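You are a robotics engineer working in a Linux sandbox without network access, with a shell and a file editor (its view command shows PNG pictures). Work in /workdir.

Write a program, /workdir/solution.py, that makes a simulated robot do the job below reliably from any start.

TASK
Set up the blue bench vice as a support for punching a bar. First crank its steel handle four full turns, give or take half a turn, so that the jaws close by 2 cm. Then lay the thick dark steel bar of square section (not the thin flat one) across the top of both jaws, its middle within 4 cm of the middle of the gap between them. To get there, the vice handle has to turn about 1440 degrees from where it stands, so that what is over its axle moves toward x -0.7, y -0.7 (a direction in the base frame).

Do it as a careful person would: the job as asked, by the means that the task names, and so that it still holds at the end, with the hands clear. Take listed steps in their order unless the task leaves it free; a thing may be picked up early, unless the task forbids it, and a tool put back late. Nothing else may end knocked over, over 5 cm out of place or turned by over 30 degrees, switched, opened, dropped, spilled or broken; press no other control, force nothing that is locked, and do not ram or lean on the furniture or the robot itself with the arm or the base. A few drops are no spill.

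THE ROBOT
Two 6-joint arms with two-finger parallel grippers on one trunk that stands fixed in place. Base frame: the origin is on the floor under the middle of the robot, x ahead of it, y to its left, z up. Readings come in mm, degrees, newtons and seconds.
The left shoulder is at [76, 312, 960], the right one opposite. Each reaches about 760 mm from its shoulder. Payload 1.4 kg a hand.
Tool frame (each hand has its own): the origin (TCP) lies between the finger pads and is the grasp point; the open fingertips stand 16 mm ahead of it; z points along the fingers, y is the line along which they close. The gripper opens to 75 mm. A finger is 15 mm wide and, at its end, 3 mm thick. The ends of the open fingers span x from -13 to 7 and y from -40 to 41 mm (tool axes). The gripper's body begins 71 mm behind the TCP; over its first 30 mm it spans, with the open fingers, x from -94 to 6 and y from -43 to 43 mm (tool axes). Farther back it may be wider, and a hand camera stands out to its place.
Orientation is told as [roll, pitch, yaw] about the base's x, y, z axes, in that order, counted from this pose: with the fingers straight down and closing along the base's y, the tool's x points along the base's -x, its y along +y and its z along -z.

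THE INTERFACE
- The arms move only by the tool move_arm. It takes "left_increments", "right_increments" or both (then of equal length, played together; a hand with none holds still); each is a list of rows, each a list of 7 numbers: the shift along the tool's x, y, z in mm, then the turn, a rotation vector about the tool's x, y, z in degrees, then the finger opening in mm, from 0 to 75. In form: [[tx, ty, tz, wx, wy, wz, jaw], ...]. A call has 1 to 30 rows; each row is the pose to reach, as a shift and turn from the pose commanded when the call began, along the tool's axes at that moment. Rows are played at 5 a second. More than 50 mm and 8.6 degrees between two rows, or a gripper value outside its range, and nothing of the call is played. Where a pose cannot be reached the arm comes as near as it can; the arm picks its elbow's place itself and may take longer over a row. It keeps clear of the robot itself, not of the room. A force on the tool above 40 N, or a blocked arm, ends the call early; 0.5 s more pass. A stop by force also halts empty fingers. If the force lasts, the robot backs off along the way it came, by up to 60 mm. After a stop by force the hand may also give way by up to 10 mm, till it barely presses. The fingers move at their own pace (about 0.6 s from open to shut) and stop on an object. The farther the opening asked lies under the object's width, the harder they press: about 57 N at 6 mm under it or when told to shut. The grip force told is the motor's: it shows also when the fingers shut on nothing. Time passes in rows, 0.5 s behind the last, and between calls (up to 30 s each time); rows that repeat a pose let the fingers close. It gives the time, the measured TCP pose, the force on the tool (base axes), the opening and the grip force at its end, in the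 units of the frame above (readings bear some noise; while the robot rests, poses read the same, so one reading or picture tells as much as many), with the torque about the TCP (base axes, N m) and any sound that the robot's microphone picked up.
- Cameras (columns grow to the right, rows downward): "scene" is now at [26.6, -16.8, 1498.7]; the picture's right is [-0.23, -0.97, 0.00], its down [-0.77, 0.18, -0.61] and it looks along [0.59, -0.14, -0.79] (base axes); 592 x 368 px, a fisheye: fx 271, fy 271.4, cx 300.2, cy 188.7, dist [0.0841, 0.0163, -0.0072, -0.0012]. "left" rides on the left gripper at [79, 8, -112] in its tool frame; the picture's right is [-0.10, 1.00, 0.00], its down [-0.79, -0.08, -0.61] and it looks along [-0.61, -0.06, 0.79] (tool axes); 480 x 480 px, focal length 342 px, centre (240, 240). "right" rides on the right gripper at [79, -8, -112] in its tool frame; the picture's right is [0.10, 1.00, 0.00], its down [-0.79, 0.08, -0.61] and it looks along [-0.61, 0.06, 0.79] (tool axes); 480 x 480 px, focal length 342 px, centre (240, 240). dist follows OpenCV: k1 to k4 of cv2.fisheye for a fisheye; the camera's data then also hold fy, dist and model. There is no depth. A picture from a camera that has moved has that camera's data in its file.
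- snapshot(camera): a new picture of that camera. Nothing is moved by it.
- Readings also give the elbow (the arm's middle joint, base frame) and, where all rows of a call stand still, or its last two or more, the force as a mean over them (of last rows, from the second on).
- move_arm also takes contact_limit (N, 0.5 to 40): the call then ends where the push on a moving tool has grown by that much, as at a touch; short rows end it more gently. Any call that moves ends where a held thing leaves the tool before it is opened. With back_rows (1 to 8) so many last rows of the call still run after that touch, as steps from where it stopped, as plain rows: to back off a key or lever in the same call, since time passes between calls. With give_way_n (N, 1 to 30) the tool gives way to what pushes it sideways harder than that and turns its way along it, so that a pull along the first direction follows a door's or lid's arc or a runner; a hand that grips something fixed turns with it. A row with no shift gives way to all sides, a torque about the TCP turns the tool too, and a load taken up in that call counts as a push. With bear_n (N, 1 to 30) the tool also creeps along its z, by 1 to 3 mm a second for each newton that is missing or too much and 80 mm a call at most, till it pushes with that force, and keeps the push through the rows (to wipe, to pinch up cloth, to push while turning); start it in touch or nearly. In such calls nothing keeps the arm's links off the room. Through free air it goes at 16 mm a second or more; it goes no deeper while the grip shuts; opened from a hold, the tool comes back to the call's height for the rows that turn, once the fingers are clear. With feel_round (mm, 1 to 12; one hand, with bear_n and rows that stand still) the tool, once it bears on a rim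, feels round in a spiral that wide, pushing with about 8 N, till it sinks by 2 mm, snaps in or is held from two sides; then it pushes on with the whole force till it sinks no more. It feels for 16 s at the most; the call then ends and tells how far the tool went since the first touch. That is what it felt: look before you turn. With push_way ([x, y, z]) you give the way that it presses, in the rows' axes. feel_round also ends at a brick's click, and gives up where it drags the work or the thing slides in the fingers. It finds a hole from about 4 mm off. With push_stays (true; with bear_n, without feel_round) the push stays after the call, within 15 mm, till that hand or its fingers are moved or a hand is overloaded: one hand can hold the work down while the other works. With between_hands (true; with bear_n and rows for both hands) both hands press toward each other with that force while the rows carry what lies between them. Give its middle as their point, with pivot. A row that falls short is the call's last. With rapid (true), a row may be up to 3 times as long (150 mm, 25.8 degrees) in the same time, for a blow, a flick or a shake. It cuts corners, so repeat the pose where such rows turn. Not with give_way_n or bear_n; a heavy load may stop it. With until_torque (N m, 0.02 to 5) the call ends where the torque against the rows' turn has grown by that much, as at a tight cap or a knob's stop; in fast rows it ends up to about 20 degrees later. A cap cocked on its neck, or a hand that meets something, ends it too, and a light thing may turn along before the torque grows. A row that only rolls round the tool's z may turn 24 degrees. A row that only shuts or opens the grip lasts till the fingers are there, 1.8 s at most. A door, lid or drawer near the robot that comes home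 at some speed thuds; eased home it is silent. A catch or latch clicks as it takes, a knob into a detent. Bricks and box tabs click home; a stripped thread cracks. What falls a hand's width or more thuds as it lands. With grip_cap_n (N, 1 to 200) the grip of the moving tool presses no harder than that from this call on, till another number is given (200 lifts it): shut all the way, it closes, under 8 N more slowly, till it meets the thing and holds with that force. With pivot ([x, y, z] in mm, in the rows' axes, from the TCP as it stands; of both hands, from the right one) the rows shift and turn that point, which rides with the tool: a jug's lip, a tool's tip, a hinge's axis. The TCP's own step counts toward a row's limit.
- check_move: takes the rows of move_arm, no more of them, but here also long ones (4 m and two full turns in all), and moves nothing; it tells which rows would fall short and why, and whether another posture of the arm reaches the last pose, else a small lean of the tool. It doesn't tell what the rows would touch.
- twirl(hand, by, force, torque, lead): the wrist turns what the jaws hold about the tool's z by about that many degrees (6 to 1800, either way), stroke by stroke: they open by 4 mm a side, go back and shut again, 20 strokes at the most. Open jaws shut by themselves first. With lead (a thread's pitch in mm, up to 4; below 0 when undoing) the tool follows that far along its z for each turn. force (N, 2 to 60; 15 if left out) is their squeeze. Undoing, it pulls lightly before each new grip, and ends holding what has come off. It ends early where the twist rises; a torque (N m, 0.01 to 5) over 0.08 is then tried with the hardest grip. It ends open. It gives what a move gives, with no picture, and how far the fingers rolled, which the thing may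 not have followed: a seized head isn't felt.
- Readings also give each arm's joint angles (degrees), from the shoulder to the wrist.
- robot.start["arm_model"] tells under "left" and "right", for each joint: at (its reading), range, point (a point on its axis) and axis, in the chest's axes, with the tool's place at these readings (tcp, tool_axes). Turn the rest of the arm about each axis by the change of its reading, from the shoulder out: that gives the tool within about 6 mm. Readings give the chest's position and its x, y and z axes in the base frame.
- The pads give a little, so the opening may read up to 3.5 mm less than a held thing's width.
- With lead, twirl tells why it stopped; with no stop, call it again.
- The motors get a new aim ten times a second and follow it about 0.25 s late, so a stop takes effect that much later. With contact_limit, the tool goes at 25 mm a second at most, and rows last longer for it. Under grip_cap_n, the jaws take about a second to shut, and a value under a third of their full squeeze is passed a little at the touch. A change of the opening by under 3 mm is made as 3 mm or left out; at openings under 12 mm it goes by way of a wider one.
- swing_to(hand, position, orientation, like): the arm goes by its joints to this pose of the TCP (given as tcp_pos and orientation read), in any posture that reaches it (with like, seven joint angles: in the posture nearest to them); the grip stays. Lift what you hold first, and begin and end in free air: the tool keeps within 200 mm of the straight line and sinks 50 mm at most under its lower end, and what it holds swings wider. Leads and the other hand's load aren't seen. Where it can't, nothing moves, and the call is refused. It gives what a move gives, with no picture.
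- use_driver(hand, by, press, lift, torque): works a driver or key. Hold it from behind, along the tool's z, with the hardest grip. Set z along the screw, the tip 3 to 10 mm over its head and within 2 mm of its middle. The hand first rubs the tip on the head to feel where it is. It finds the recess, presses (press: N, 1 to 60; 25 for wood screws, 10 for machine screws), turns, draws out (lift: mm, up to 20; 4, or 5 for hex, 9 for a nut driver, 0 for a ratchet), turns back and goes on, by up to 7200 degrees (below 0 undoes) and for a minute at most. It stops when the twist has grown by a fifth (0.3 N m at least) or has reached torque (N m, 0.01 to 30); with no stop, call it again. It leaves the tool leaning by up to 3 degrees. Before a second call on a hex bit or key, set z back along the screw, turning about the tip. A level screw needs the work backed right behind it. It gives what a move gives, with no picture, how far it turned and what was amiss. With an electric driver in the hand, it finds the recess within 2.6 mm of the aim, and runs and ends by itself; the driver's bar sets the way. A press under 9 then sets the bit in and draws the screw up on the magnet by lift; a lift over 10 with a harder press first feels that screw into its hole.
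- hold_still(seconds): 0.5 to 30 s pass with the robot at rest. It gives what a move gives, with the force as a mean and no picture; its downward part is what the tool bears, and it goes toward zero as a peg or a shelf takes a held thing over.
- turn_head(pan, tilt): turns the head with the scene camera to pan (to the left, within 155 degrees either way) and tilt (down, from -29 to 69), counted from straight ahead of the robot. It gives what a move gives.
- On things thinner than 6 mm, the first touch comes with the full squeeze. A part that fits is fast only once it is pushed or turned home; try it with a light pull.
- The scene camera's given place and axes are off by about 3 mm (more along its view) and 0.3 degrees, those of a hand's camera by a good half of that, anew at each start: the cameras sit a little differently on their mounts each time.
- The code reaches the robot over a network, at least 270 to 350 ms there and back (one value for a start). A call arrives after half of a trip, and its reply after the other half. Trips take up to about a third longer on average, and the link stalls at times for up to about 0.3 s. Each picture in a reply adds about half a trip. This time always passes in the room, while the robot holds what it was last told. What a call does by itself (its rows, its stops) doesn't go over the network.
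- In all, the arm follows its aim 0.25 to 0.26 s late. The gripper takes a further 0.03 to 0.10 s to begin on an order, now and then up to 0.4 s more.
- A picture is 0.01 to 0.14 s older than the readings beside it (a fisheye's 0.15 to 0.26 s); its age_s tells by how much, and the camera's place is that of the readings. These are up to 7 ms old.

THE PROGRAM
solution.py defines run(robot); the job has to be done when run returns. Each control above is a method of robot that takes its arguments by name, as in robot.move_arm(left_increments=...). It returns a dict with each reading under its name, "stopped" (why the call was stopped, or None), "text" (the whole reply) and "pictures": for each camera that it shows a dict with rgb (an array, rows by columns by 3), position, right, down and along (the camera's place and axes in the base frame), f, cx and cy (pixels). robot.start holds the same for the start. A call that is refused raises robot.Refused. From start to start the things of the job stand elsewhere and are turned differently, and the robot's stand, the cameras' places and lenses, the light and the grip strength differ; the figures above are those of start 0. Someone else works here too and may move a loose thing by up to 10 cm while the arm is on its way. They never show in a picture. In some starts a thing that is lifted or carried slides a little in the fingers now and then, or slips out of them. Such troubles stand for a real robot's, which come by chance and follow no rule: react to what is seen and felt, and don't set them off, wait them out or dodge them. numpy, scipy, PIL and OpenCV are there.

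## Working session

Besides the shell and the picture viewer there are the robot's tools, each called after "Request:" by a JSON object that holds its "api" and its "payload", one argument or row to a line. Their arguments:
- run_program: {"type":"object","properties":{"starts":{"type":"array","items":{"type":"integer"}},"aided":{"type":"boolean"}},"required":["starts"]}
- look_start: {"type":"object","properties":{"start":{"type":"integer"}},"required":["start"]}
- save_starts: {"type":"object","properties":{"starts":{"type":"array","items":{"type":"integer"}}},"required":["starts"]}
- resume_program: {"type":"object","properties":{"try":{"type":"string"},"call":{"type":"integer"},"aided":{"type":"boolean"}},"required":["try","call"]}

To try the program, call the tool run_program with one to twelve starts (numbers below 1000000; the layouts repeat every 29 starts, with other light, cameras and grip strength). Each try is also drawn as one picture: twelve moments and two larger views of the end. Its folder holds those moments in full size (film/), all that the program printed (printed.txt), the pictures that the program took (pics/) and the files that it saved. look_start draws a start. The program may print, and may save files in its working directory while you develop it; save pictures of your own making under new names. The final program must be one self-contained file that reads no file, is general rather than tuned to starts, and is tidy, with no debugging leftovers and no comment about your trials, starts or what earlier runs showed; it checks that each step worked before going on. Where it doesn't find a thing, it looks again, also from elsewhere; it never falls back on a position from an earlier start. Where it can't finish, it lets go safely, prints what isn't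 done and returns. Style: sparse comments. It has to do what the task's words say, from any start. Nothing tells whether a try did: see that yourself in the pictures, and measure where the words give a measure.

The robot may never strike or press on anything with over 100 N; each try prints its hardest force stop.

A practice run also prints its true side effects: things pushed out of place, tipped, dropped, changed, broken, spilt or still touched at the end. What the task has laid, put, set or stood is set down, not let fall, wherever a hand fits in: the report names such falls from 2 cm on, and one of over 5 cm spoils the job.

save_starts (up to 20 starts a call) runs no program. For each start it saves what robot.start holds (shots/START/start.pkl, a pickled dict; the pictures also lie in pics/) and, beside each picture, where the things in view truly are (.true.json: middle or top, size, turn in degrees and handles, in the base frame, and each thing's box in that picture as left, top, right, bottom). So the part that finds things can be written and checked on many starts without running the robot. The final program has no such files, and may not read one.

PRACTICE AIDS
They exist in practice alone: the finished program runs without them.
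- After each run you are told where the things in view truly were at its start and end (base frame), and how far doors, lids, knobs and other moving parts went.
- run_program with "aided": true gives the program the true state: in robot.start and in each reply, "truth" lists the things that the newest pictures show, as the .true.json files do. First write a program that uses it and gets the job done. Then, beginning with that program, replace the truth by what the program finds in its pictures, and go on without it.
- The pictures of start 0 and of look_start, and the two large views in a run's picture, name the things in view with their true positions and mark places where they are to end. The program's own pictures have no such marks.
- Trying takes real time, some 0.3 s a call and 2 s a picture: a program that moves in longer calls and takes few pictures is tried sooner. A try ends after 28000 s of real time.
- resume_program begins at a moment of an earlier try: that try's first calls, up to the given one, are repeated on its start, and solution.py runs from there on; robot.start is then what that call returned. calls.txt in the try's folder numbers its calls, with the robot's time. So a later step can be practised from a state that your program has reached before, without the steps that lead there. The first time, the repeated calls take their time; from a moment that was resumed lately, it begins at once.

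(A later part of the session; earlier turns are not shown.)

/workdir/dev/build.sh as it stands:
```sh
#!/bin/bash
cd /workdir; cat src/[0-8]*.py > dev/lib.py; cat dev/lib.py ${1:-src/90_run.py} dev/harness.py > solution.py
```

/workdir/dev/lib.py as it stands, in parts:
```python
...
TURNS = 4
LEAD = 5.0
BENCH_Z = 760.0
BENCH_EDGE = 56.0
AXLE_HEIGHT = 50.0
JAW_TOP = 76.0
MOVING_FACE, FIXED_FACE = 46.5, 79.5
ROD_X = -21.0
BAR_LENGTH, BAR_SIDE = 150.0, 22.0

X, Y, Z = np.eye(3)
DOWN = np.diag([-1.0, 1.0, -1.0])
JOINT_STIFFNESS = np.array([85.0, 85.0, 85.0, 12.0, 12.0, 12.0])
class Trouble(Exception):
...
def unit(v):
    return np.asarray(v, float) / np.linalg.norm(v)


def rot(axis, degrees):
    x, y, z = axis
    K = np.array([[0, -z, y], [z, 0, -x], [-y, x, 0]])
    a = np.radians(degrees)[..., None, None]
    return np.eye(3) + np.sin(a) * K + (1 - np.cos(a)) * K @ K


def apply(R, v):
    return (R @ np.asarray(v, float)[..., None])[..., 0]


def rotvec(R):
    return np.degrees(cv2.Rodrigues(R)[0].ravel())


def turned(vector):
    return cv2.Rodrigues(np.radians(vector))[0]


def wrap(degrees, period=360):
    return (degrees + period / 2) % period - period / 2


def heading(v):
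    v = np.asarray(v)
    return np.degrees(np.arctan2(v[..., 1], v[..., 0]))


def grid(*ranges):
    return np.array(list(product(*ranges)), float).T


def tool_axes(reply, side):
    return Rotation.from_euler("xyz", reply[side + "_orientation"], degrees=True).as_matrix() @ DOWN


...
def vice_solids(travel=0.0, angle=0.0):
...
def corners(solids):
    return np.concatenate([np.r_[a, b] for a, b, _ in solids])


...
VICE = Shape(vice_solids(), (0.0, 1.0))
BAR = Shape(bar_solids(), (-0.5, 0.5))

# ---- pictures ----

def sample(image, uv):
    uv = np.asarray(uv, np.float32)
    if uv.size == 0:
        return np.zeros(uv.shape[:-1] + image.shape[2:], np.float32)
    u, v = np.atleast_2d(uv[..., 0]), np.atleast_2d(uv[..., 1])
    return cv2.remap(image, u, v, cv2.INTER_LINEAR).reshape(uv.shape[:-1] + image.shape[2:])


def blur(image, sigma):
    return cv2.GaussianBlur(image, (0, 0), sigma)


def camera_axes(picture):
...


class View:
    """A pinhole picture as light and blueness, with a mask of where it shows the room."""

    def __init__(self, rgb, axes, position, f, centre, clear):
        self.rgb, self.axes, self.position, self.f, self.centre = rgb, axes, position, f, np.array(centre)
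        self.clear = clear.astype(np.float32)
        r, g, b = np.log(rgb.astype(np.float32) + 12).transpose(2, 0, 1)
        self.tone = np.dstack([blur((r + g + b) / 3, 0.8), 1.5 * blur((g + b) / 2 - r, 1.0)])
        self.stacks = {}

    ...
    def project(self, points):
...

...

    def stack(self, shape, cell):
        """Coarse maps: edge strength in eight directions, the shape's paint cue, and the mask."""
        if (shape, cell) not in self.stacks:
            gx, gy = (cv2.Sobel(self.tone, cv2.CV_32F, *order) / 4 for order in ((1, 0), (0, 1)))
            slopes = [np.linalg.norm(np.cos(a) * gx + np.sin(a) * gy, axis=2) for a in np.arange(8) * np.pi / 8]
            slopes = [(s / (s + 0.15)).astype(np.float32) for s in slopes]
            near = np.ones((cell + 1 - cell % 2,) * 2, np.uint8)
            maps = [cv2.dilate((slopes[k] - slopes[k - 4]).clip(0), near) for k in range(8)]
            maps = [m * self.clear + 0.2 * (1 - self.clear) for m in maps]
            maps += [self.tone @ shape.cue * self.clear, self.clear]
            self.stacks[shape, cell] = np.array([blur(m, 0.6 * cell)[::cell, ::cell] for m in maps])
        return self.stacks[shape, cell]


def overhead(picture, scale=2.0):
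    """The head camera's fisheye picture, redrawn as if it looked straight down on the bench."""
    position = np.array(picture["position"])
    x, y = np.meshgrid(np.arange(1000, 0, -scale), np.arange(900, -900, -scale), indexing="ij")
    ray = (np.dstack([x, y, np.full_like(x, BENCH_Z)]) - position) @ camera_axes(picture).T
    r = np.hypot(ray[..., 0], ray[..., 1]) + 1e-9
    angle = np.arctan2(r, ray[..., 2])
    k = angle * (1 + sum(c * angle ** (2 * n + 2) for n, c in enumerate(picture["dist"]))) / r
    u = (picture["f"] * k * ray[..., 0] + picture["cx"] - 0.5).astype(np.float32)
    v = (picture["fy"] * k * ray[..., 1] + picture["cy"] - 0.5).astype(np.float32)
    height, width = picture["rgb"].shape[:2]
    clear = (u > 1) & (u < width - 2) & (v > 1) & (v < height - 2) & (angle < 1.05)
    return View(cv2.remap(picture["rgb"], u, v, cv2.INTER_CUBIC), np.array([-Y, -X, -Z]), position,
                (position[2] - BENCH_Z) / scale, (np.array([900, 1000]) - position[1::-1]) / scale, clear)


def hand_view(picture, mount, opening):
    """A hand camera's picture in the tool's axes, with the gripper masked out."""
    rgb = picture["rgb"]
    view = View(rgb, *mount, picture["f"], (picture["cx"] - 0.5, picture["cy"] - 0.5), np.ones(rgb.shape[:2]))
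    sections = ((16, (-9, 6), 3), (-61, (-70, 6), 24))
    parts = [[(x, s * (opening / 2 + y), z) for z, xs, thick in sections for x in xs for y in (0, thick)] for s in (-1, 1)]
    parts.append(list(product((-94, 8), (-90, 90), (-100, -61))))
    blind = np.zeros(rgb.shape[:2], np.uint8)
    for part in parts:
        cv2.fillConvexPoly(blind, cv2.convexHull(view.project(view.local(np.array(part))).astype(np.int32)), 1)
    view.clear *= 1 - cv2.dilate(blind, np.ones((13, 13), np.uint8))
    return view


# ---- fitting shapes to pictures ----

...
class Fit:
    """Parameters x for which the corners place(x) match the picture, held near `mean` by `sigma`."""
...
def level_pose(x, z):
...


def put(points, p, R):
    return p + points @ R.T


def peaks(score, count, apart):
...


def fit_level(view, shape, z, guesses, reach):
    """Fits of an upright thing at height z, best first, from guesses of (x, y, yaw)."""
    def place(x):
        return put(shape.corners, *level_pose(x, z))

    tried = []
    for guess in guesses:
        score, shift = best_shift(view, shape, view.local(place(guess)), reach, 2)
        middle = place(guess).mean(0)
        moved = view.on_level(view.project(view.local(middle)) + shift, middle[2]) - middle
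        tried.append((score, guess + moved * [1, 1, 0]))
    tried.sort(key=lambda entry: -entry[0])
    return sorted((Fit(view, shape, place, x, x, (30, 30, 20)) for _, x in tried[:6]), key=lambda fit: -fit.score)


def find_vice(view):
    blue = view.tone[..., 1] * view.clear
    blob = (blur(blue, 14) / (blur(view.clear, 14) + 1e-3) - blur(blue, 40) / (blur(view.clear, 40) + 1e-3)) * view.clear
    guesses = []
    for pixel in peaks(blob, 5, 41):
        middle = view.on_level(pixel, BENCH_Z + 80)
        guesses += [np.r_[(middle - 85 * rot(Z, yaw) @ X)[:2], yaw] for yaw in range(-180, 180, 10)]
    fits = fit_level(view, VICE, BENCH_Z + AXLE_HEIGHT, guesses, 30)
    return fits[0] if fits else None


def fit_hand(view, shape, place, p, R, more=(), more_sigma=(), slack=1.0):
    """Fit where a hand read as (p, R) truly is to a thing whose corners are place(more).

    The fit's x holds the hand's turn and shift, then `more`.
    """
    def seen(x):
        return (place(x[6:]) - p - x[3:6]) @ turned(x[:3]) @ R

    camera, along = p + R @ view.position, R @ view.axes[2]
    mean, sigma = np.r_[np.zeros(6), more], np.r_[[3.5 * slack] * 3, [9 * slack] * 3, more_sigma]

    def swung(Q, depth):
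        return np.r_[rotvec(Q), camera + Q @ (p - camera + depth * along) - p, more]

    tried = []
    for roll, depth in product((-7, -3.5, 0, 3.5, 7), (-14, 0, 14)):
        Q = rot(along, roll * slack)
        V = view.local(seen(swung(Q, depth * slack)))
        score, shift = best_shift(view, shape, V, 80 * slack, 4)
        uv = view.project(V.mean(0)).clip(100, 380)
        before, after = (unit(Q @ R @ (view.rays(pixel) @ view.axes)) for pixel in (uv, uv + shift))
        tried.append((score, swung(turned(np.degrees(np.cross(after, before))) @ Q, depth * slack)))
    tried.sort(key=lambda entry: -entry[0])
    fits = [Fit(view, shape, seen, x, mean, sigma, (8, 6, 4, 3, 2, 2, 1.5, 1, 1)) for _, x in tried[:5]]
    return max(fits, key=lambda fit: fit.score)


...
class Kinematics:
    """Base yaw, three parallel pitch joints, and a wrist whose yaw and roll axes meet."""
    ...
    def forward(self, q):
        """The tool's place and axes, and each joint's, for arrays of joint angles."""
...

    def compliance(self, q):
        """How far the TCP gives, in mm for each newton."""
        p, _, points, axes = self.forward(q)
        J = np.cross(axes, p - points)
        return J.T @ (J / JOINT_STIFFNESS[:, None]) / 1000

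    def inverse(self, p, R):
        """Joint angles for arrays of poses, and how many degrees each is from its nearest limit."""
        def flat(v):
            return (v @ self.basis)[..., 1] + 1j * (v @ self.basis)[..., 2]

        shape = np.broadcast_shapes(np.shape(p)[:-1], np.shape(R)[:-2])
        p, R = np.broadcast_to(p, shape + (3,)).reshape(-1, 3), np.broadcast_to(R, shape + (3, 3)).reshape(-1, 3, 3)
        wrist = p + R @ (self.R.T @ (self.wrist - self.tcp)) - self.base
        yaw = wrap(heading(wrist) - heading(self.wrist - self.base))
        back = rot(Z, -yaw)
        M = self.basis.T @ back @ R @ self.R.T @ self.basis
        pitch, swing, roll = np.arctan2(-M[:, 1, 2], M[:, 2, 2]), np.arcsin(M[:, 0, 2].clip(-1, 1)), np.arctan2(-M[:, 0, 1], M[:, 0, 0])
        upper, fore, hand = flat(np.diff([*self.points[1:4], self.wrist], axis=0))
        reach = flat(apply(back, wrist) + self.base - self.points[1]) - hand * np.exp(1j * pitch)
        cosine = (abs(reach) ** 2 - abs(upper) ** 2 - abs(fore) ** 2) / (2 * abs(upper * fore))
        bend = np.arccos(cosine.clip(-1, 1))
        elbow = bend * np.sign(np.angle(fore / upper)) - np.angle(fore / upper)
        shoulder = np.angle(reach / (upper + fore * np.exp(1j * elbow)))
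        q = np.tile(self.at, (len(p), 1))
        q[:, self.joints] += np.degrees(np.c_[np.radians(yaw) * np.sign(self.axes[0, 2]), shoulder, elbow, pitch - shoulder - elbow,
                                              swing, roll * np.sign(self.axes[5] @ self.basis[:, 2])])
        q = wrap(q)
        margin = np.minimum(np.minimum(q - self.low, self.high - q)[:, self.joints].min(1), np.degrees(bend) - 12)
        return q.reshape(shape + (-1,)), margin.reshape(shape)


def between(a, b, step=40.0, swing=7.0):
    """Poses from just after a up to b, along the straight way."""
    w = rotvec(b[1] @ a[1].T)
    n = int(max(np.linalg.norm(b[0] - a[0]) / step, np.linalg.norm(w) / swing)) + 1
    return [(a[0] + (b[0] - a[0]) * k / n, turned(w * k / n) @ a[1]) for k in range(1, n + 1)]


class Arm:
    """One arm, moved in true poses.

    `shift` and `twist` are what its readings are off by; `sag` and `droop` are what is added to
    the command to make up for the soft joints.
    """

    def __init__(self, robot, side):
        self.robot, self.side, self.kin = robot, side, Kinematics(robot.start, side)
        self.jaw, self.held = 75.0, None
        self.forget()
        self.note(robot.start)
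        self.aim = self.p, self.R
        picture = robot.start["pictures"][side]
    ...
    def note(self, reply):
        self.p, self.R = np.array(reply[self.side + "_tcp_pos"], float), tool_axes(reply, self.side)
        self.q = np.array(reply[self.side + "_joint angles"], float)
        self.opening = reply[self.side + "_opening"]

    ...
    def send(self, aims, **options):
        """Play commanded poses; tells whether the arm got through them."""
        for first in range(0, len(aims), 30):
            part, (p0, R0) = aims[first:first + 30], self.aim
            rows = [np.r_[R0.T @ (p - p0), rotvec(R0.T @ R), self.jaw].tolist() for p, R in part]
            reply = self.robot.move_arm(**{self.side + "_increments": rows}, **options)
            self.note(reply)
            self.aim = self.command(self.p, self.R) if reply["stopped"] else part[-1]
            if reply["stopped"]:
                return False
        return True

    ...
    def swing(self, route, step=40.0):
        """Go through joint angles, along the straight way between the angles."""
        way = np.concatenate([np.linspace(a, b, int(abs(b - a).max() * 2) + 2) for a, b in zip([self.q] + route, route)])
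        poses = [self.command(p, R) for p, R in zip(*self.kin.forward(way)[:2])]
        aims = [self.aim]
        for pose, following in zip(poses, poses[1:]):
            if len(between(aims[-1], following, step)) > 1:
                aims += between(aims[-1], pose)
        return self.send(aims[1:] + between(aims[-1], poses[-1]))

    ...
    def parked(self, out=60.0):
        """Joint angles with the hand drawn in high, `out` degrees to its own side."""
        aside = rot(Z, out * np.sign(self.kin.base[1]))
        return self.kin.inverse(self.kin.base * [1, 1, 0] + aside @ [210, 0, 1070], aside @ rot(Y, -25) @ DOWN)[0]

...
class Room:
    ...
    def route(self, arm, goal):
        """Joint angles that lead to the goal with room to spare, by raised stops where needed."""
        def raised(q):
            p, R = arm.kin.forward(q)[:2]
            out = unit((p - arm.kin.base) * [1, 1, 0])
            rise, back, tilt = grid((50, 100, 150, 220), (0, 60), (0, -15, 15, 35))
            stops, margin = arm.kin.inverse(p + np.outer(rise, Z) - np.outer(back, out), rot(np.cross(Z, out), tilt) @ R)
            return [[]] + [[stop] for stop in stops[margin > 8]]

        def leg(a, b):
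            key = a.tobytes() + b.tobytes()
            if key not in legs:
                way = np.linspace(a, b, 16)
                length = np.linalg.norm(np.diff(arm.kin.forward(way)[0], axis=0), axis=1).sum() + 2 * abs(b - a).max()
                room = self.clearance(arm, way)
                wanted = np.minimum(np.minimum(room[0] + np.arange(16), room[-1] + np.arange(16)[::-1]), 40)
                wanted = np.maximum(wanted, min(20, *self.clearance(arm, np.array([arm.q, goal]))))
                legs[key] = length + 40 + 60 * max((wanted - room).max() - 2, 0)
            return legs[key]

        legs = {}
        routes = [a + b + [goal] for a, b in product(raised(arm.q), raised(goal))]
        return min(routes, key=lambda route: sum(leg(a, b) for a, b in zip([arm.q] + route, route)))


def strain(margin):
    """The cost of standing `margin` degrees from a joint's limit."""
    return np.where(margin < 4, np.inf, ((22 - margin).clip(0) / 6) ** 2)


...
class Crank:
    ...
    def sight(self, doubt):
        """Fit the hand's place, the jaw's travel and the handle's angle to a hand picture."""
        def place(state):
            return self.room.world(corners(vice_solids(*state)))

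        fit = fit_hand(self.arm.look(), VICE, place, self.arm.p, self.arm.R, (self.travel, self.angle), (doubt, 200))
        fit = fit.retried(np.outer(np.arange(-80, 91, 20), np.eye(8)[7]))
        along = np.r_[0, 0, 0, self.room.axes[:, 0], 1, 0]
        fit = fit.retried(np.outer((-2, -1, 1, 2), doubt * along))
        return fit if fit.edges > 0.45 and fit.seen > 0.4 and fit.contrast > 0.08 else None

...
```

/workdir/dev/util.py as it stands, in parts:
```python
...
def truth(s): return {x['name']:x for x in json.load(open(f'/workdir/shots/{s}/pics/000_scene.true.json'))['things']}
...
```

View /workdir/pics/v.png

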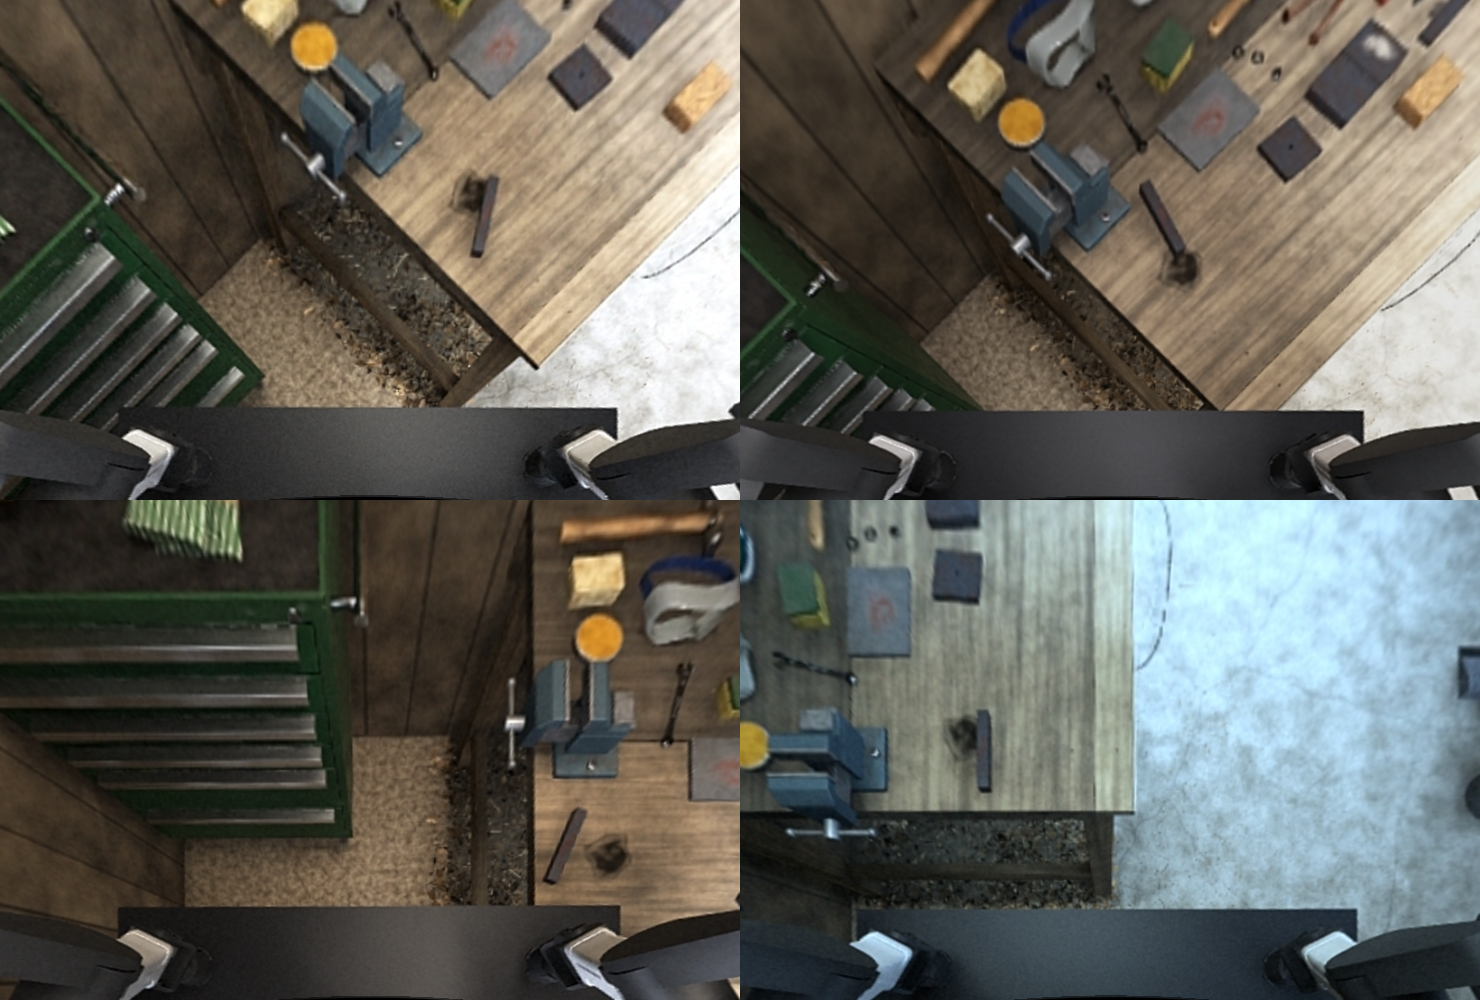

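```bash
cd /workdir; python - <<'E'
p='src/00_head.py'; s=open(p).read()
s=s.replace("BAR_LENGTH, BAR_SIDE = 150.0, 22.0\n","BAR_LENGTH, BAR_SIDE, BAR_WEIGHT = 150.0, 22.0, 5.6\n")
s=s.replace("def tool_axes(","""def short_of(value, wanted, scale):
    return (np.maximum(wanted - value, 0) / scale) ** 2


def tool_axes(""")
open(p,'w').write(s)

p='src/30_kin.py'; s=open(p).read()
old=s[s.index("    def compliance"):s.index("    def inverse")]
s=s.replace(old,'''    def give(self, q):
        """How far the tool shifts and turns for each newton on the TCP."""
        p, _, points, axes = self.forward(q)
        levers = np.cross(axes, p - points)
        bends = levers / JOINT_STIFFNESS[:, None] / 1000
        return levers.T @ bends, np.degrees(axes.T @ bends)

''')
open(p,'w').write(s)

p='src/20_views.py'; s=open(p).read()
old=s[s.index("def overhead"):s.index("# ---- fitting")]
s=s.replace(old,'''def overhead(picture, scale=2.0):
    """A picture redrawn as if its camera looked straight down on the bench."""
    position = np.array(picture["position"])
    x, y = np.meshgrid(np.arange(1000, 0, -scale), np.arange(900, -900, -scale), indexing="ij")
    ray = (np.dstack([x, y, np.full_like(x, BENCH_Z)]) - position) @ camera_axes(picture).T
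    r = np.hypot(ray[..., 0], ray[..., 1]) + 1e-9
    angle = np.minimum(np.arctan2(r, ray[..., 2]), 1.3)
    if "dist" in picture:
        k = angle * (1 + sum(c * angle ** (2 * n + 2) for n, c in enumerate(picture["dist"]))) / r
    else:
        k = np.tan(angle) / r
    u = (picture["f"] * k * ray[..., 0] + picture["cx"] - 0.5).astype(np.float32)
    v = (picture.get("fy", picture["f"]) * k * ray[..., 1] + picture["cy"] - 0.5).astype(np.float32)
    height, width = picture["rgb"].shape[:2]
    clear = (u > 1) & (u < width - 2) & (v > 1) & (v < height - 2) & (angle < 1.05)
    return View(cv2.remap(picture["rgb"], u, v, cv2.INTER_CUBIC), np.array([-Y, -X, -Z]), position,
                (position[2] - BENCH_Z) / scale, (np.array([900, 1000]) - position[1::-1]) / scale, clear)


def hand_view(picture, mount, opening):
    """A hand camera's picture in the tool's axes, with the gripper masked out."""
    rgb = picture["rgb"]
    view = View(rgb, *mount, picture["f"], (picture["cx"] - 0.5, picture["cy"] - 0.5), np.ones(rgb.shape[:2]))
    sections = ((16, (-9, 6), 3), (-61, (-70, 6), 24))
    for side in (-1, 1):
        view.hide([(x, side * (opening / 2 + y), z) for z, xs, thick in sections for x in xs for y in (0, thick)])
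    view.hide(list(product((-94, 8), (-90, 90), (-100, -61))))
    return view


''')
s=s.replace('''    def stack(self, shape, cell):''','''    def hide(self, solid):
        """Mask out the convex solid with these corners."""
        hull = cv2.convexHull(self.project(self.local(np.array(solid))).clip(-9999, 9999).astype(np.int32))
        cv2.fillConvexPoly(self.clear, hull, 0)
        cv2.polylines(self.clear, [hull], True, 0, 13)
        self.stacks = {}

    def stack(self, shape, cell):''')
s=s.replace('''    fits = fit_level(view, VICE, BENCH_Z + AXLE_HEIGHT, guesses, 30)
    return fits[0] if fits else None
''','''    fit = fit_level(view, VICE, BENCH_Z + AXLE_HEIGHT, guesses, 30)
    return fit if fit and fit.edges > 0.47 and fit.contrast > 0.2 and fit.seen > 0.8 else None


def dark_strips(view, room):
    """Guesses of (x, y, yaw) where the bench has a dark strip of about the bar's size."""
    places = room.world(np.stack(np.meshgrid(np.arange(-50, 600, 4), np.arange(-620, 500, 4), -AXLE_HEIGHT + 11), -1)[:, :, 0])
    pixels = view.project(view.local(places))
    cue, local = sample(view.tone @ BAR.cue, pixels), room.local(places)
    offsets, yaws = 4 * np.stack(np.meshgrid(np.arange(-20, 21), np.arange(-20, 21), 0), -1)[:, :, 0], np.arange(0, 180, 6)
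    responses = []
    for yaw in yaws:
        along, across, _ = (offsets @ rot(Z, yaw)).transpose(2, 0, 1)
        strips = [(abs(along) < 70) * np.exp(-0.5 * ((across - aside) / 5) ** 2) for aside in (0, -26, 26)]
        middle, left, right = (cv2.filter2D(cue, -1, strip / strip.sum()) for strip in strips)
        responses.append(middle - np.maximum(left, right))
    allowed = (local[..., 0] > BENCH_EDGE - 5) & (local[..., 0] < 480) & (sample(view.clear, pixels) > 0.5)
    best = yaws[np.argmax(responses, 0)] + room.yaw
    return [np.r_[places[row, column, :2], best[row, column] + change]
            for column, row in peaks(np.max(responses, 0) * allowed, 8, 9) for change in (-3, 3)]
''')
s=s.replace('''    """Fits of an upright thing at height z, best first, from guesses of (x, y, yaw)."""''','''    """The best fit of an upright thing at height z, from guesses of (x, y, yaw)."""''')
s=s.replace('''    return sorted((Fit(view, shape, place, x, x, (30, 30, 20)) for _, x in tried[:6]), key=lambda fit: -fit.score)''',
'''    fits = [Fit(view, shape, place, x, x, (30, 30, 20)) for _, x in tried[:6]]
    return max(fits, key=lambda fit: fit.score, default=None)''')
s=s.replace('''    """Fit where a hand read as (p, R) truly is to a thing whose corners are place(more).''','''    """Fit where a hand thought to be at (p, R) truly is to a thing whose corners are place(more).''')
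open(p,'w').write(s)
E
cat > src/40_arm.py <<'E'
def between(a, b, step=40.0, swing=7.0):
    """Poses from just after a up to b, along the straight way."""
    w = rotvec(b[1] @ a[1].T)
    n = int(max(np.linalg.norm(b[0] - a[0]) / step, np.linalg.norm(w) / swing)) + 1
    return [(a[0] + (b[0] - a[0]) * k / n, turned(w * k / n) @ a[1]) for k in range(1, n + 1)]


def strain(margin):
    """The cost of standing `margin` degrees from a joint's limit."""
    return np.where(margin < 4, np.inf, short_of(margin, 18, 5))


class Arm:
    """One arm, moved in true poses.

    `shift` and `twist` are what its readings are off by. `sag`, `droop` and the give under `load`
    are added to the command to make up for the soft joints. `held` is the bar's pose in the hand.
    """

    def __init__(self, robot, side):
        self.robot, self.side, self.kin = robot, side, Kinematics(robot.start, side)
        self.jaw, self.held, self.load = 75.0, None, 0.0
        self.forget()
        self.note(robot.start)
        self.aim = self.p, self.R
        picture = robot.start["pictures"][side]
        self.mount = camera_axes(picture) @ self.R, self.R.T @ (picture["position"] - self.p)

    def forget(self):
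        self.shift, self.twist, self.sag, self.droop = np.zeros(3), np.eye(3), np.zeros(3), np.zeros(3)

    def adopt(self, fit):
        self.twist, self.shift = turned(fit.x[:3]) @ self.twist, self.shift + fit.x[3:6]

    def note(self, reply):
        self.p, self.R = np.array(reply[self.side + "_tcp_pos"], float), tool_axes(reply, self.side)
        self.q = np.array(reply[self.side + "_joint angles"], float)
        self.opening = reply[self.side + "_opening"]

    @property
    def pose(self):
        return self.p + self.shift, self.twist @ self.R

    def as_read(self, p, R):
        return p - self.shift, self.twist.T @ R

    def reach(self, p, R):
        return self.kin.inverse(*self.as_read(p, R))

    def command(self, p, R):
        shift, turn = self.kin.give(self.kin.inverse(p, R)[0]) if self.load else np.zeros((2, 3, 3))
        return p + self.sag + self.load * shift @ Z, turned(self.droop + self.load * turn @ Z) @ R

    def send(self, aims, **options):
        """Play commanded poses; tells whether the arm got through them."""
        for first in range(0, len(aims), 30):
            part, (p0, R0) = aims[first:first + 30], self.aim
            rows = [np.r_[R0.T @ (p - p0), rotvec(R0.T @ R), self.jaw].tolist() for p, R in part]
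            reply = self.robot.move_arm(**{self.side + "_increments": rows}, **options)
            self.note(reply)
            self.aim = self.command(self.p, self.R) if reply["stopped"] else part[-1]
            if reply["stopped"]:
                return False
        return True

    def follow(self, poses, step=25.0, **options):
        aims = [self.aim]
        for pose in poses:
            aims += between(aims[-1], self.command(*self.as_read(*pose)), step)
        return self.send(aims[1:], **options)

    def settle(self, p, R, within=3.0, step=15.0):
        """Go to a pose and take out what the soft joints leave over; tells whether it got near."""
        for tries_left in range(3, -1, -1):
            if not self.follow([(p, R)], step):
                return False
            miss, tilt = p - self.pose[0], rotvec(R @ self.pose[1].T)
            if not tries_left or (np.linalg.norm(miss) < within and np.linalg.norm(tilt) < 2):
                return np.linalg.norm(miss) < within + 6
            self.sag, self.droop = (self.sag + 0.8 * miss).clip(-35, 35), (self.droop + 0.7 * tilt).clip(-8, 8)

    def swing(self, route):
        """Go through joint angles, along the straight way between the angles."""
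        step = (40.0, 7.0) if self.held is None else (20.0, 4.0)
        way = np.concatenate([np.linspace(a, b, int(abs(b - a).max() * 2) + 2) for a, b in zip([self.q] + route, route)])
        poses = [self.command(p, R) for p, R in zip(*self.kin.forward(way)[:2])]
        aims = [self.aim]
        for pose, following in zip(poses, poses[1:]):
            if len(between(aims[-1], following, *step)) > 1:
                aims += between(aims[-1], pose, *step)
        return self.send(aims[1:] + between(aims[-1], poses[-1], *step))

    def grip(self, jaw):
        self.jaw = jaw
        return self.send([self.aim] * 2)

    def look(self):
        picture = self.robot.snapshot(camera=self.side)["pictures"][self.side]
        return hand_view(picture, self.mount, self.opening)

    def lens(self):
        """A stand-in for a hand picture, for planning what the camera will see."""
        view = hand_view(self.robot.start["pictures"][self.side], self.mount, self.jaw if self.held is None else BAR_SIDE)
        if self.held is not None:
            view.hide(put(BAR.corners, *self.held))
        return view

    def parked(self, out):
        """Joint angles with the hand drawn in high, `out` degrees to its own side."""
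        aside = rot(Z, out * np.sign(self.kin.base[1]))
        return self.kin.inverse(self.kin.base * [1, 1, 0] + aside @ [210, 0, 1070], aside @ rot(Y, -25) @ DOWN)[0]

    def balls(self, jaw):
        """Spheres in the tool's axes that cover what the hand holds, its fingertips and its body, in that order."""
        y = jaw / 2
        balls = [] if self.held is None else [(*put(x * X, *self.held), BAR_SIDE / 2 + 2) for x in (-64, -32, 0, 32, 64)]
        balls += [(x, s * (y + out), z, r) for x, out, z, r in ((-1, 1, 9, 7), (-12, 3, -20, 14)) for s in (-1, 1)]
        balls += [(x, s * (y + 9), -55, 15) for s in (-1, 1) for x in (-70, -8)]
        balls += [(x, y, -78, 17) for x in (-80, -44, -8) for y in (-30, 0, 30)]
        balls += [(-44, 0, -120, 34), (-44, 0, -166, 42), (40, 0, -125, 12), (88, self.mount[1][1], -124, 27)]
        return np.array(balls, float)


class Room:
    """The vice's place and state, and the ways of the arms round it."""

    def __init__(self, x, y, yaw):
        self.yaw, self.travel, self.angle = yaw, 0.0, 0.0
        self.origin, self.axes = level_pose((x, y, yaw), BENCH_Z + AXLE_HEIGHT)

    def world(self, local):
        return put(np.asarray(local, float), self.origin, self.axes)

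    def local(self, points):
        return (points - self.origin) @ self.axes

    def vice(self, state=()):
        return self.world(corners(vice_solids(*state if len(state) else (self.travel, self.angle))))

    def boxes(self):
        """What the arms keep out of, in the vice's axes."""
        far, floor = 2000, -AXLE_HEIGHT
        wide, high = abs(rot(X, self.angle) @ Y)[1:] * 72 + 12
        return np.array([
            [(BENCH_EDGE, -far, -far), (far, far, floor)],
            [(self.travel, -49, floor), (128, 49, JAW_TOP)],
            [(95, -36, floor), (181, 36, 40)],
            [(80, -74, floor), (205, 74, floor + 12)],
            [(self.travel - 35, -wide, -high), (self.travel - 10, wide, high)],
            # Round the working space the hands stay high.
            [(100, 130, floor), (far, far, 40)],
            [(380, -far, floor), (far, far, 10)],
            [(-far, 28, -far), (-345, far, 175)],
            [(-far, 60, -far), (-298, far, 125)]], float)

    def clearance(self, arm, q, jaw=None, skip=0):
        """The least distance from the arm, at arrays of joint angles, to the boxes; `skip` balls are left out."""
        p, R, joints, _ = arm.kin.forward(q)
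        p, R = p + arm.shift, arm.twist @ R
        balls = arm.balls(arm.opening if jaw is None else jaw)[skip:]
        hand = p[..., None, :] + balls[:, :3] @ np.swapaxes(R, -1, -2)
        forearm = joints[..., 3:4, :] + np.array([[0], [0.3], [0.6]]) * (joints[..., 2:3, :] - joints[..., 3:4, :])
        points = self.local(np.concatenate([hand, forearm], -2))
        distance = np.full(points.shape[:-1], np.inf)
        for low, high in self.boxes():
            distance = np.minimum(distance, np.linalg.norm(points - points.clip(low, high), axis=-1))
        space = (distance - np.r_[balls[:, 3], 42, 42, 42]).min(-1)
        # A carried bar stays over the bench.
        return space if arm.held is None else np.minimum(space, self.local(p)[..., 0] - BENCH_EDGE + 45)

    def cramp(self, arm, q, cost, wanted, **options):
        """The costs with a share added where the arm has less space than wanted."""
        cost, possible = cost.copy(), np.isfinite(cost)
        if possible.any():
            space = self.clearance(arm, q[possible], **options)
            cost[possible] += np.where(space < 0.2 * wanted, np.inf, short_of(space, wanted, 0.3 * wanted))
        return cost

    def route(self, arm, goal):
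        """Joint angles that lead to the goal with room to spare, by raised stops where needed."""
        def raised(q):
            p, R = arm.kin.forward(q)[:2]
            out = unit((p - arm.kin.base) * [1, 1, 0])
            rise, back, tilt = grid((0, 50, 100, 150, 220), (0, 60), (0, -15, 15, 35))
            stops, margin = arm.kin.inverse(p + np.outer(rise, Z) - np.outer(back, out), rot(np.cross(Z, out), tilt) @ R)
            return [[]] + [[stop] for stop in stops[(margin > 8) & (rise + back > 0)]]

        def leg(a, b):
            key = a.tobytes() + b.tobytes()
            if key not in legs:
                way = np.linspace(a, b, 16)
                steps = np.linalg.norm(np.diff(arm.kin.forward(way)[0], axis=0), axis=1)
                gone, space = np.r_[0, np.cumsum(steps)], self.clearance(arm, way, jaw)
                wanted = np.minimum(np.minimum(space[0] + 0.3 * gone, space[-1] + 0.3 * (gone[-1] - gone)), 40)
                lack = np.maximum(wanted, least) - space
                legs[key] = gone[-1] + 2 * abs(b - a).max() + 40 + 60 * max(lack.max() - 2, 0)
            return legs[key]

        legs, jaw = {}, max(arm.jaw, arm.opening)
        least = min(30, *self.clearance(arm, np.array([arm.q, goal]), jaw))
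        routes = [a + b + [goal] for a, b in product(raised(arm.q), raised(goal))]
        return min(routes, key=lambda route: sum(leg(a, b) for a, b in zip([arm.q] + route, route)))

    def go(self, arm, p, R):
        q, margin = arm.reach(p, R)
        if margin < -2:
            raise Trouble("a pose is out of the %s arm's reach" % arm.side)
        if not arm.swing(self.route(arm, q)):
            raise Trouble("the %s arm was stopped on its way" % arm.side)

    def viewpoints(self, arm, R, marks, extra, distances=(190, 230, 270)):
        """A few poses, best first, with hand axes among R from which the camera sees the marks.

        extra(p, R, sight line) gives further costs.
        """
        lens = arm.lens()
        u, v, distance = grid((120, 180, 240, 300, 360), (100, 160), distances)
        rays = lens.rays(np.c_[u, v]) @ lens.axes
        rays /= np.linalg.norm(rays, axis=1)[:, None]
        R, k = np.repeat(R, len(rays), 0), np.tile(np.arange(len(rays)), len(R))
        p = marks.mean(0) - apply(R, lens.position + rays[k] * distance[k, None])
        q, margin = arm.reach(p, R)
        clear = blur(np.pad(lens.clear, 40), 14)
        u, v = (lens.project(lens.local((marks - p[:, None]) @ R)) + 40).clip(0, len(clear) - 1).astype(int).T
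        cost = 20 * (1 - clear[v, u].mean(0)) + strain(margin) + extra(p, R, apply(R, rays[k]))
        best = np.argsort(cost)[:1500]
        p, R, cost = p[best], R[best], self.cramp(arm, q[best], cost[best], 45, jaw=arm.jaw)
        camera, poses = p + R @ lens.position, []
        while len(poses) < 4 and np.isfinite(cost.min()):
            k = cost.argmin()
            poses.append((p[k], R[k]))
            cost[np.linalg.norm(camera - camera[k], axis=1) < 35] = np.inf
        return poses

    def sight(self, arm, view, slack, doubt=0.3):
        """Fit the hand's place, the jaw's travel and the handle's angle to a hand picture."""
        fit = fit_hand(view, VICE, self.vice, *arm.pose, (self.travel, self.angle), (doubt, 200), slack)
        fit = fit.retried(np.outer(np.arange(-80, 91, 20), np.eye(8)[7]))
        if doubt > 1:
            moves = np.eye(8)[6], np.r_[0, 0, 0, self.axes[:, 0], 1, 0]
            fit = fit.retried([far * move for move in moves for far in (-15, -10, -5, -2.5, 2.5, 5, 10, 15)])
        if fit.edges < 0.55 or fit.seen < 0.4 or fit.contrast < 0.08:
            return None
        arm.adopt(fit)
        return fit


E
cat > src/50_crank.py <<'E'
# ---- the handle ----

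CRANK_RADIUS = 57.0
FINGER_LAG = 10.0
CRANK_POINT = np.array([-2.0, 0.0, 8.0])
FINGER_FORWARD = np.c_[-Z, Y, X] @ rot(Y, -15)


def degrees_off(a, b):
    return np.degrees(np.arccos((a @ b).clip(-1, 1)))


def crank_stance(room, arms):
    """The arm and hand axes that can circle the axle with the shut fingers most nearly along it."""
    pitch, yaw, roll = grid(np.arange(0, 41, 2.5), range(-45, 46, 5), range(-180, 180, 15))
    R = room.axes @ rot(Z, yaw) @ rot(Y, pitch) @ rot(X, roll) @ FINGER_FORWARD
    slant = degrees_off(R @ FINGER_FORWARD[0], room.axes[:, 0])
    depth, phase = np.c_[grid((-10, TURNS * LEAD + 5), range(0, 360, 45)), [(-40, -40), (100, 170)]]
    ring = room.world(np.outer(ROD_X + depth, X) + rot(X, phase) @ Y * (CRANK_RADIUS + 10))
    options = []
    for arm in arms:
        q, margin = arm.reach(ring - (R @ CRANK_POINT)[:, None], R[:, None])
        cost = (slant / 12) ** 2 + short_of(-slant, -20, 4) + strain(margin.min(1)) + short_of(R[:, 2] @ arm.mount[1], 50, 50)
        best = np.argsort(cost)[:300]
        space = room.clearance(arm, q[best][:, depth < 0], 0, skip=4).min(1)
        cost = cost[best] + np.where(space < 5, np.inf, short_of(space, 30, 10))
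        options.append((cost.min(), arm, R[best[cost.argmin()]]))
    cost, arm, R = min(options, key=lambda option: option[0])
    if np.isinf(cost):
        raise Trouble("neither arm can reach round the vice's handle")
    return arm, R


class Crank:
    """Turns the T-handle by pushing one of its ends round with the shut fingertips."""

    def __init__(self, room, arms):
        self.room = room
        self.arm, self.R = crank_stance(room, arms)

    def at(self, depth, phase, radius=CRANK_RADIUS):
        """The pose with the fingertips `depth` beyond the rod's middle, `phase` round from its left."""
        point = rot(X, phase) @ [ROD_X + self.room.travel + depth, radius, 0]
        return self.room.world(point) - self.R @ CRANK_POINT, self.R

    def marks(self, jaws):
        """The handle's ends and the corners of the jaws' tops that lie at these x."""
        room = self.room
        ends = rot(X, room.angle + np.array([0, 180])) @ [ROD_X + room.travel, 75, 0]
        return room.world(np.r_[ends, [(room.travel, 0, -20)], grid(jaws, (-48, 48), (JAW_TOP,)).T])

    def gauge(self):
        """The jaw's travel and the handle's angle, seen aslant from above."""
        def extra(p, R, line):
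            return (((degrees_off(line, room.axes[:, 0]) - 58) / 8) ** 2 + short_of(degrees_off(line, Z), 130, 8)
                    + (degrees_off(R[..., 2], self.R[:, 2]) / 40) ** 2 + (degrees_off(R[..., 0], self.R[:, 0]) / 40) ** 2)

        room, arm, fits = self.room, self.arm, []
        pitch, yaw, roll = grid(range(0, 51, 10), range(-30, 31, 15), range(-45, 46, 15))
        R = room.axes @ rot(Z, yaw) @ rot(Y, pitch) @ room.axes.T @ self.R @ rot(Z, roll)
        for pose in room.viewpoints(arm, R, self.marks((room.travel + 18, room.travel + MOVING_FACE, 108)), extra):
            room.go(arm, *pose)
            fit = room.sight(arm, arm.look(), 1.0, doubt=8.0)
            if fit:
                agreeing = [other for other in fits if abs(other.x[6] - fit.x[6]) < 1.0]
                fits = [agreeing[0], fit] if agreeing else fits + [fit]
                if agreeing:
                    break
        if not fits:
            raise Trouble("the hand camera doesn't make out the vice")
        return np.median([fit.x[6] for fit in fits]), max(fits, key=lambda fit: fit.score).x[7]

    def engage(self, way):
        """Put the fingertips into the handle's sweep behind one of its ends; gives that end's phase."""
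        room, arm = self.room, self.arm
        phase = 135 + wrap(room.angle - way * 45 - 135, 180)
        near = self.at(-35, phase)[0]
        for pose in room.viewpoints(arm, self.R[None], self.marks((room.travel + 18,)),
                                    lambda p, R, line: (np.linalg.norm(p - near, axis=1) / 70) ** 2, (170, 200, 230)):
            room.go(arm, *pose)
            if room.sight(arm, arm.look(), 0.7):
                break
        room.go(arm, *self.at(-50, phase))
        arm.settle(*self.at(-35, phase))
        arm.follow([self.at(2, phase)], 10)
        return phase + way * 45

    def push(self, by):
        """Push the handle on by that many degrees; tells whether the fingers bore on it all the way."""
        room, arm, axes, way = self.room, self.arm, self.room.axes, np.sign(by)
        end, start, sag = self.engage(way), room.angle, arm.sag.copy()
        phase, goal = end - way * 45, end + by - way * FINGER_LAG
        give = arm.kin.give(arm.reach(*self.at(0, 0, 0))[0])[0]
        stiffness = 2 / np.trace((axes.T @ give @ axes)[1:, 1:])
        force, stalls, slack, firm = np.array([0.0, 1.0, 2.0 * way]), 0, 0, True
        while firm and way * (goal - phase) > 4:
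            target = phase + way * min(30, abs(goal - phase))
            phases = np.linspace(phase, target, 4)[1:]
            leads = give @ axes @ rot(X, phases) @ force
            free = arm.follow([(self.at(3, step)[0] + lead, self.R) for step, lead in zip(phases, leads)], 40)
            p, R = arm.pose
            tip = room.local(p + R @ CRANK_POINT)
            reached = target + wrap(heading(tip[1:]) - target)
            miss = np.array([ROD_X + room.travel + 3 - tip[0], CRANK_RADIUS - np.hypot(*tip[1:]),
                             np.radians(target - reached) * CRANK_RADIUS])
            force[1:] = (force[1:] + 0.5 * stiffness * miss[1:]).clip(-9, 9)
            arm.sag = (arm.sag + axes @ rot(X, reached) @ (miss * [0.4, 0.15, 0.15])).clip(sag - 15, sag + 15)
            stalls = stalls + 1 if way * (reached - phase) < 0.25 * abs(target - phase) else 0
            slack = slack + 1 if way * force[2] < 0.5 else 0
            firm = free and stalls <= 3 and slack <= 3 and abs(miss[0]) < 14 and abs(miss[1]) < 22
            phase = reached
            angle = start + way * max(way * (phase - end) + FINGER_LAG, 0)
            room.travel, room.angle = room.travel + (angle - room.angle) * LEAD / 360, angle
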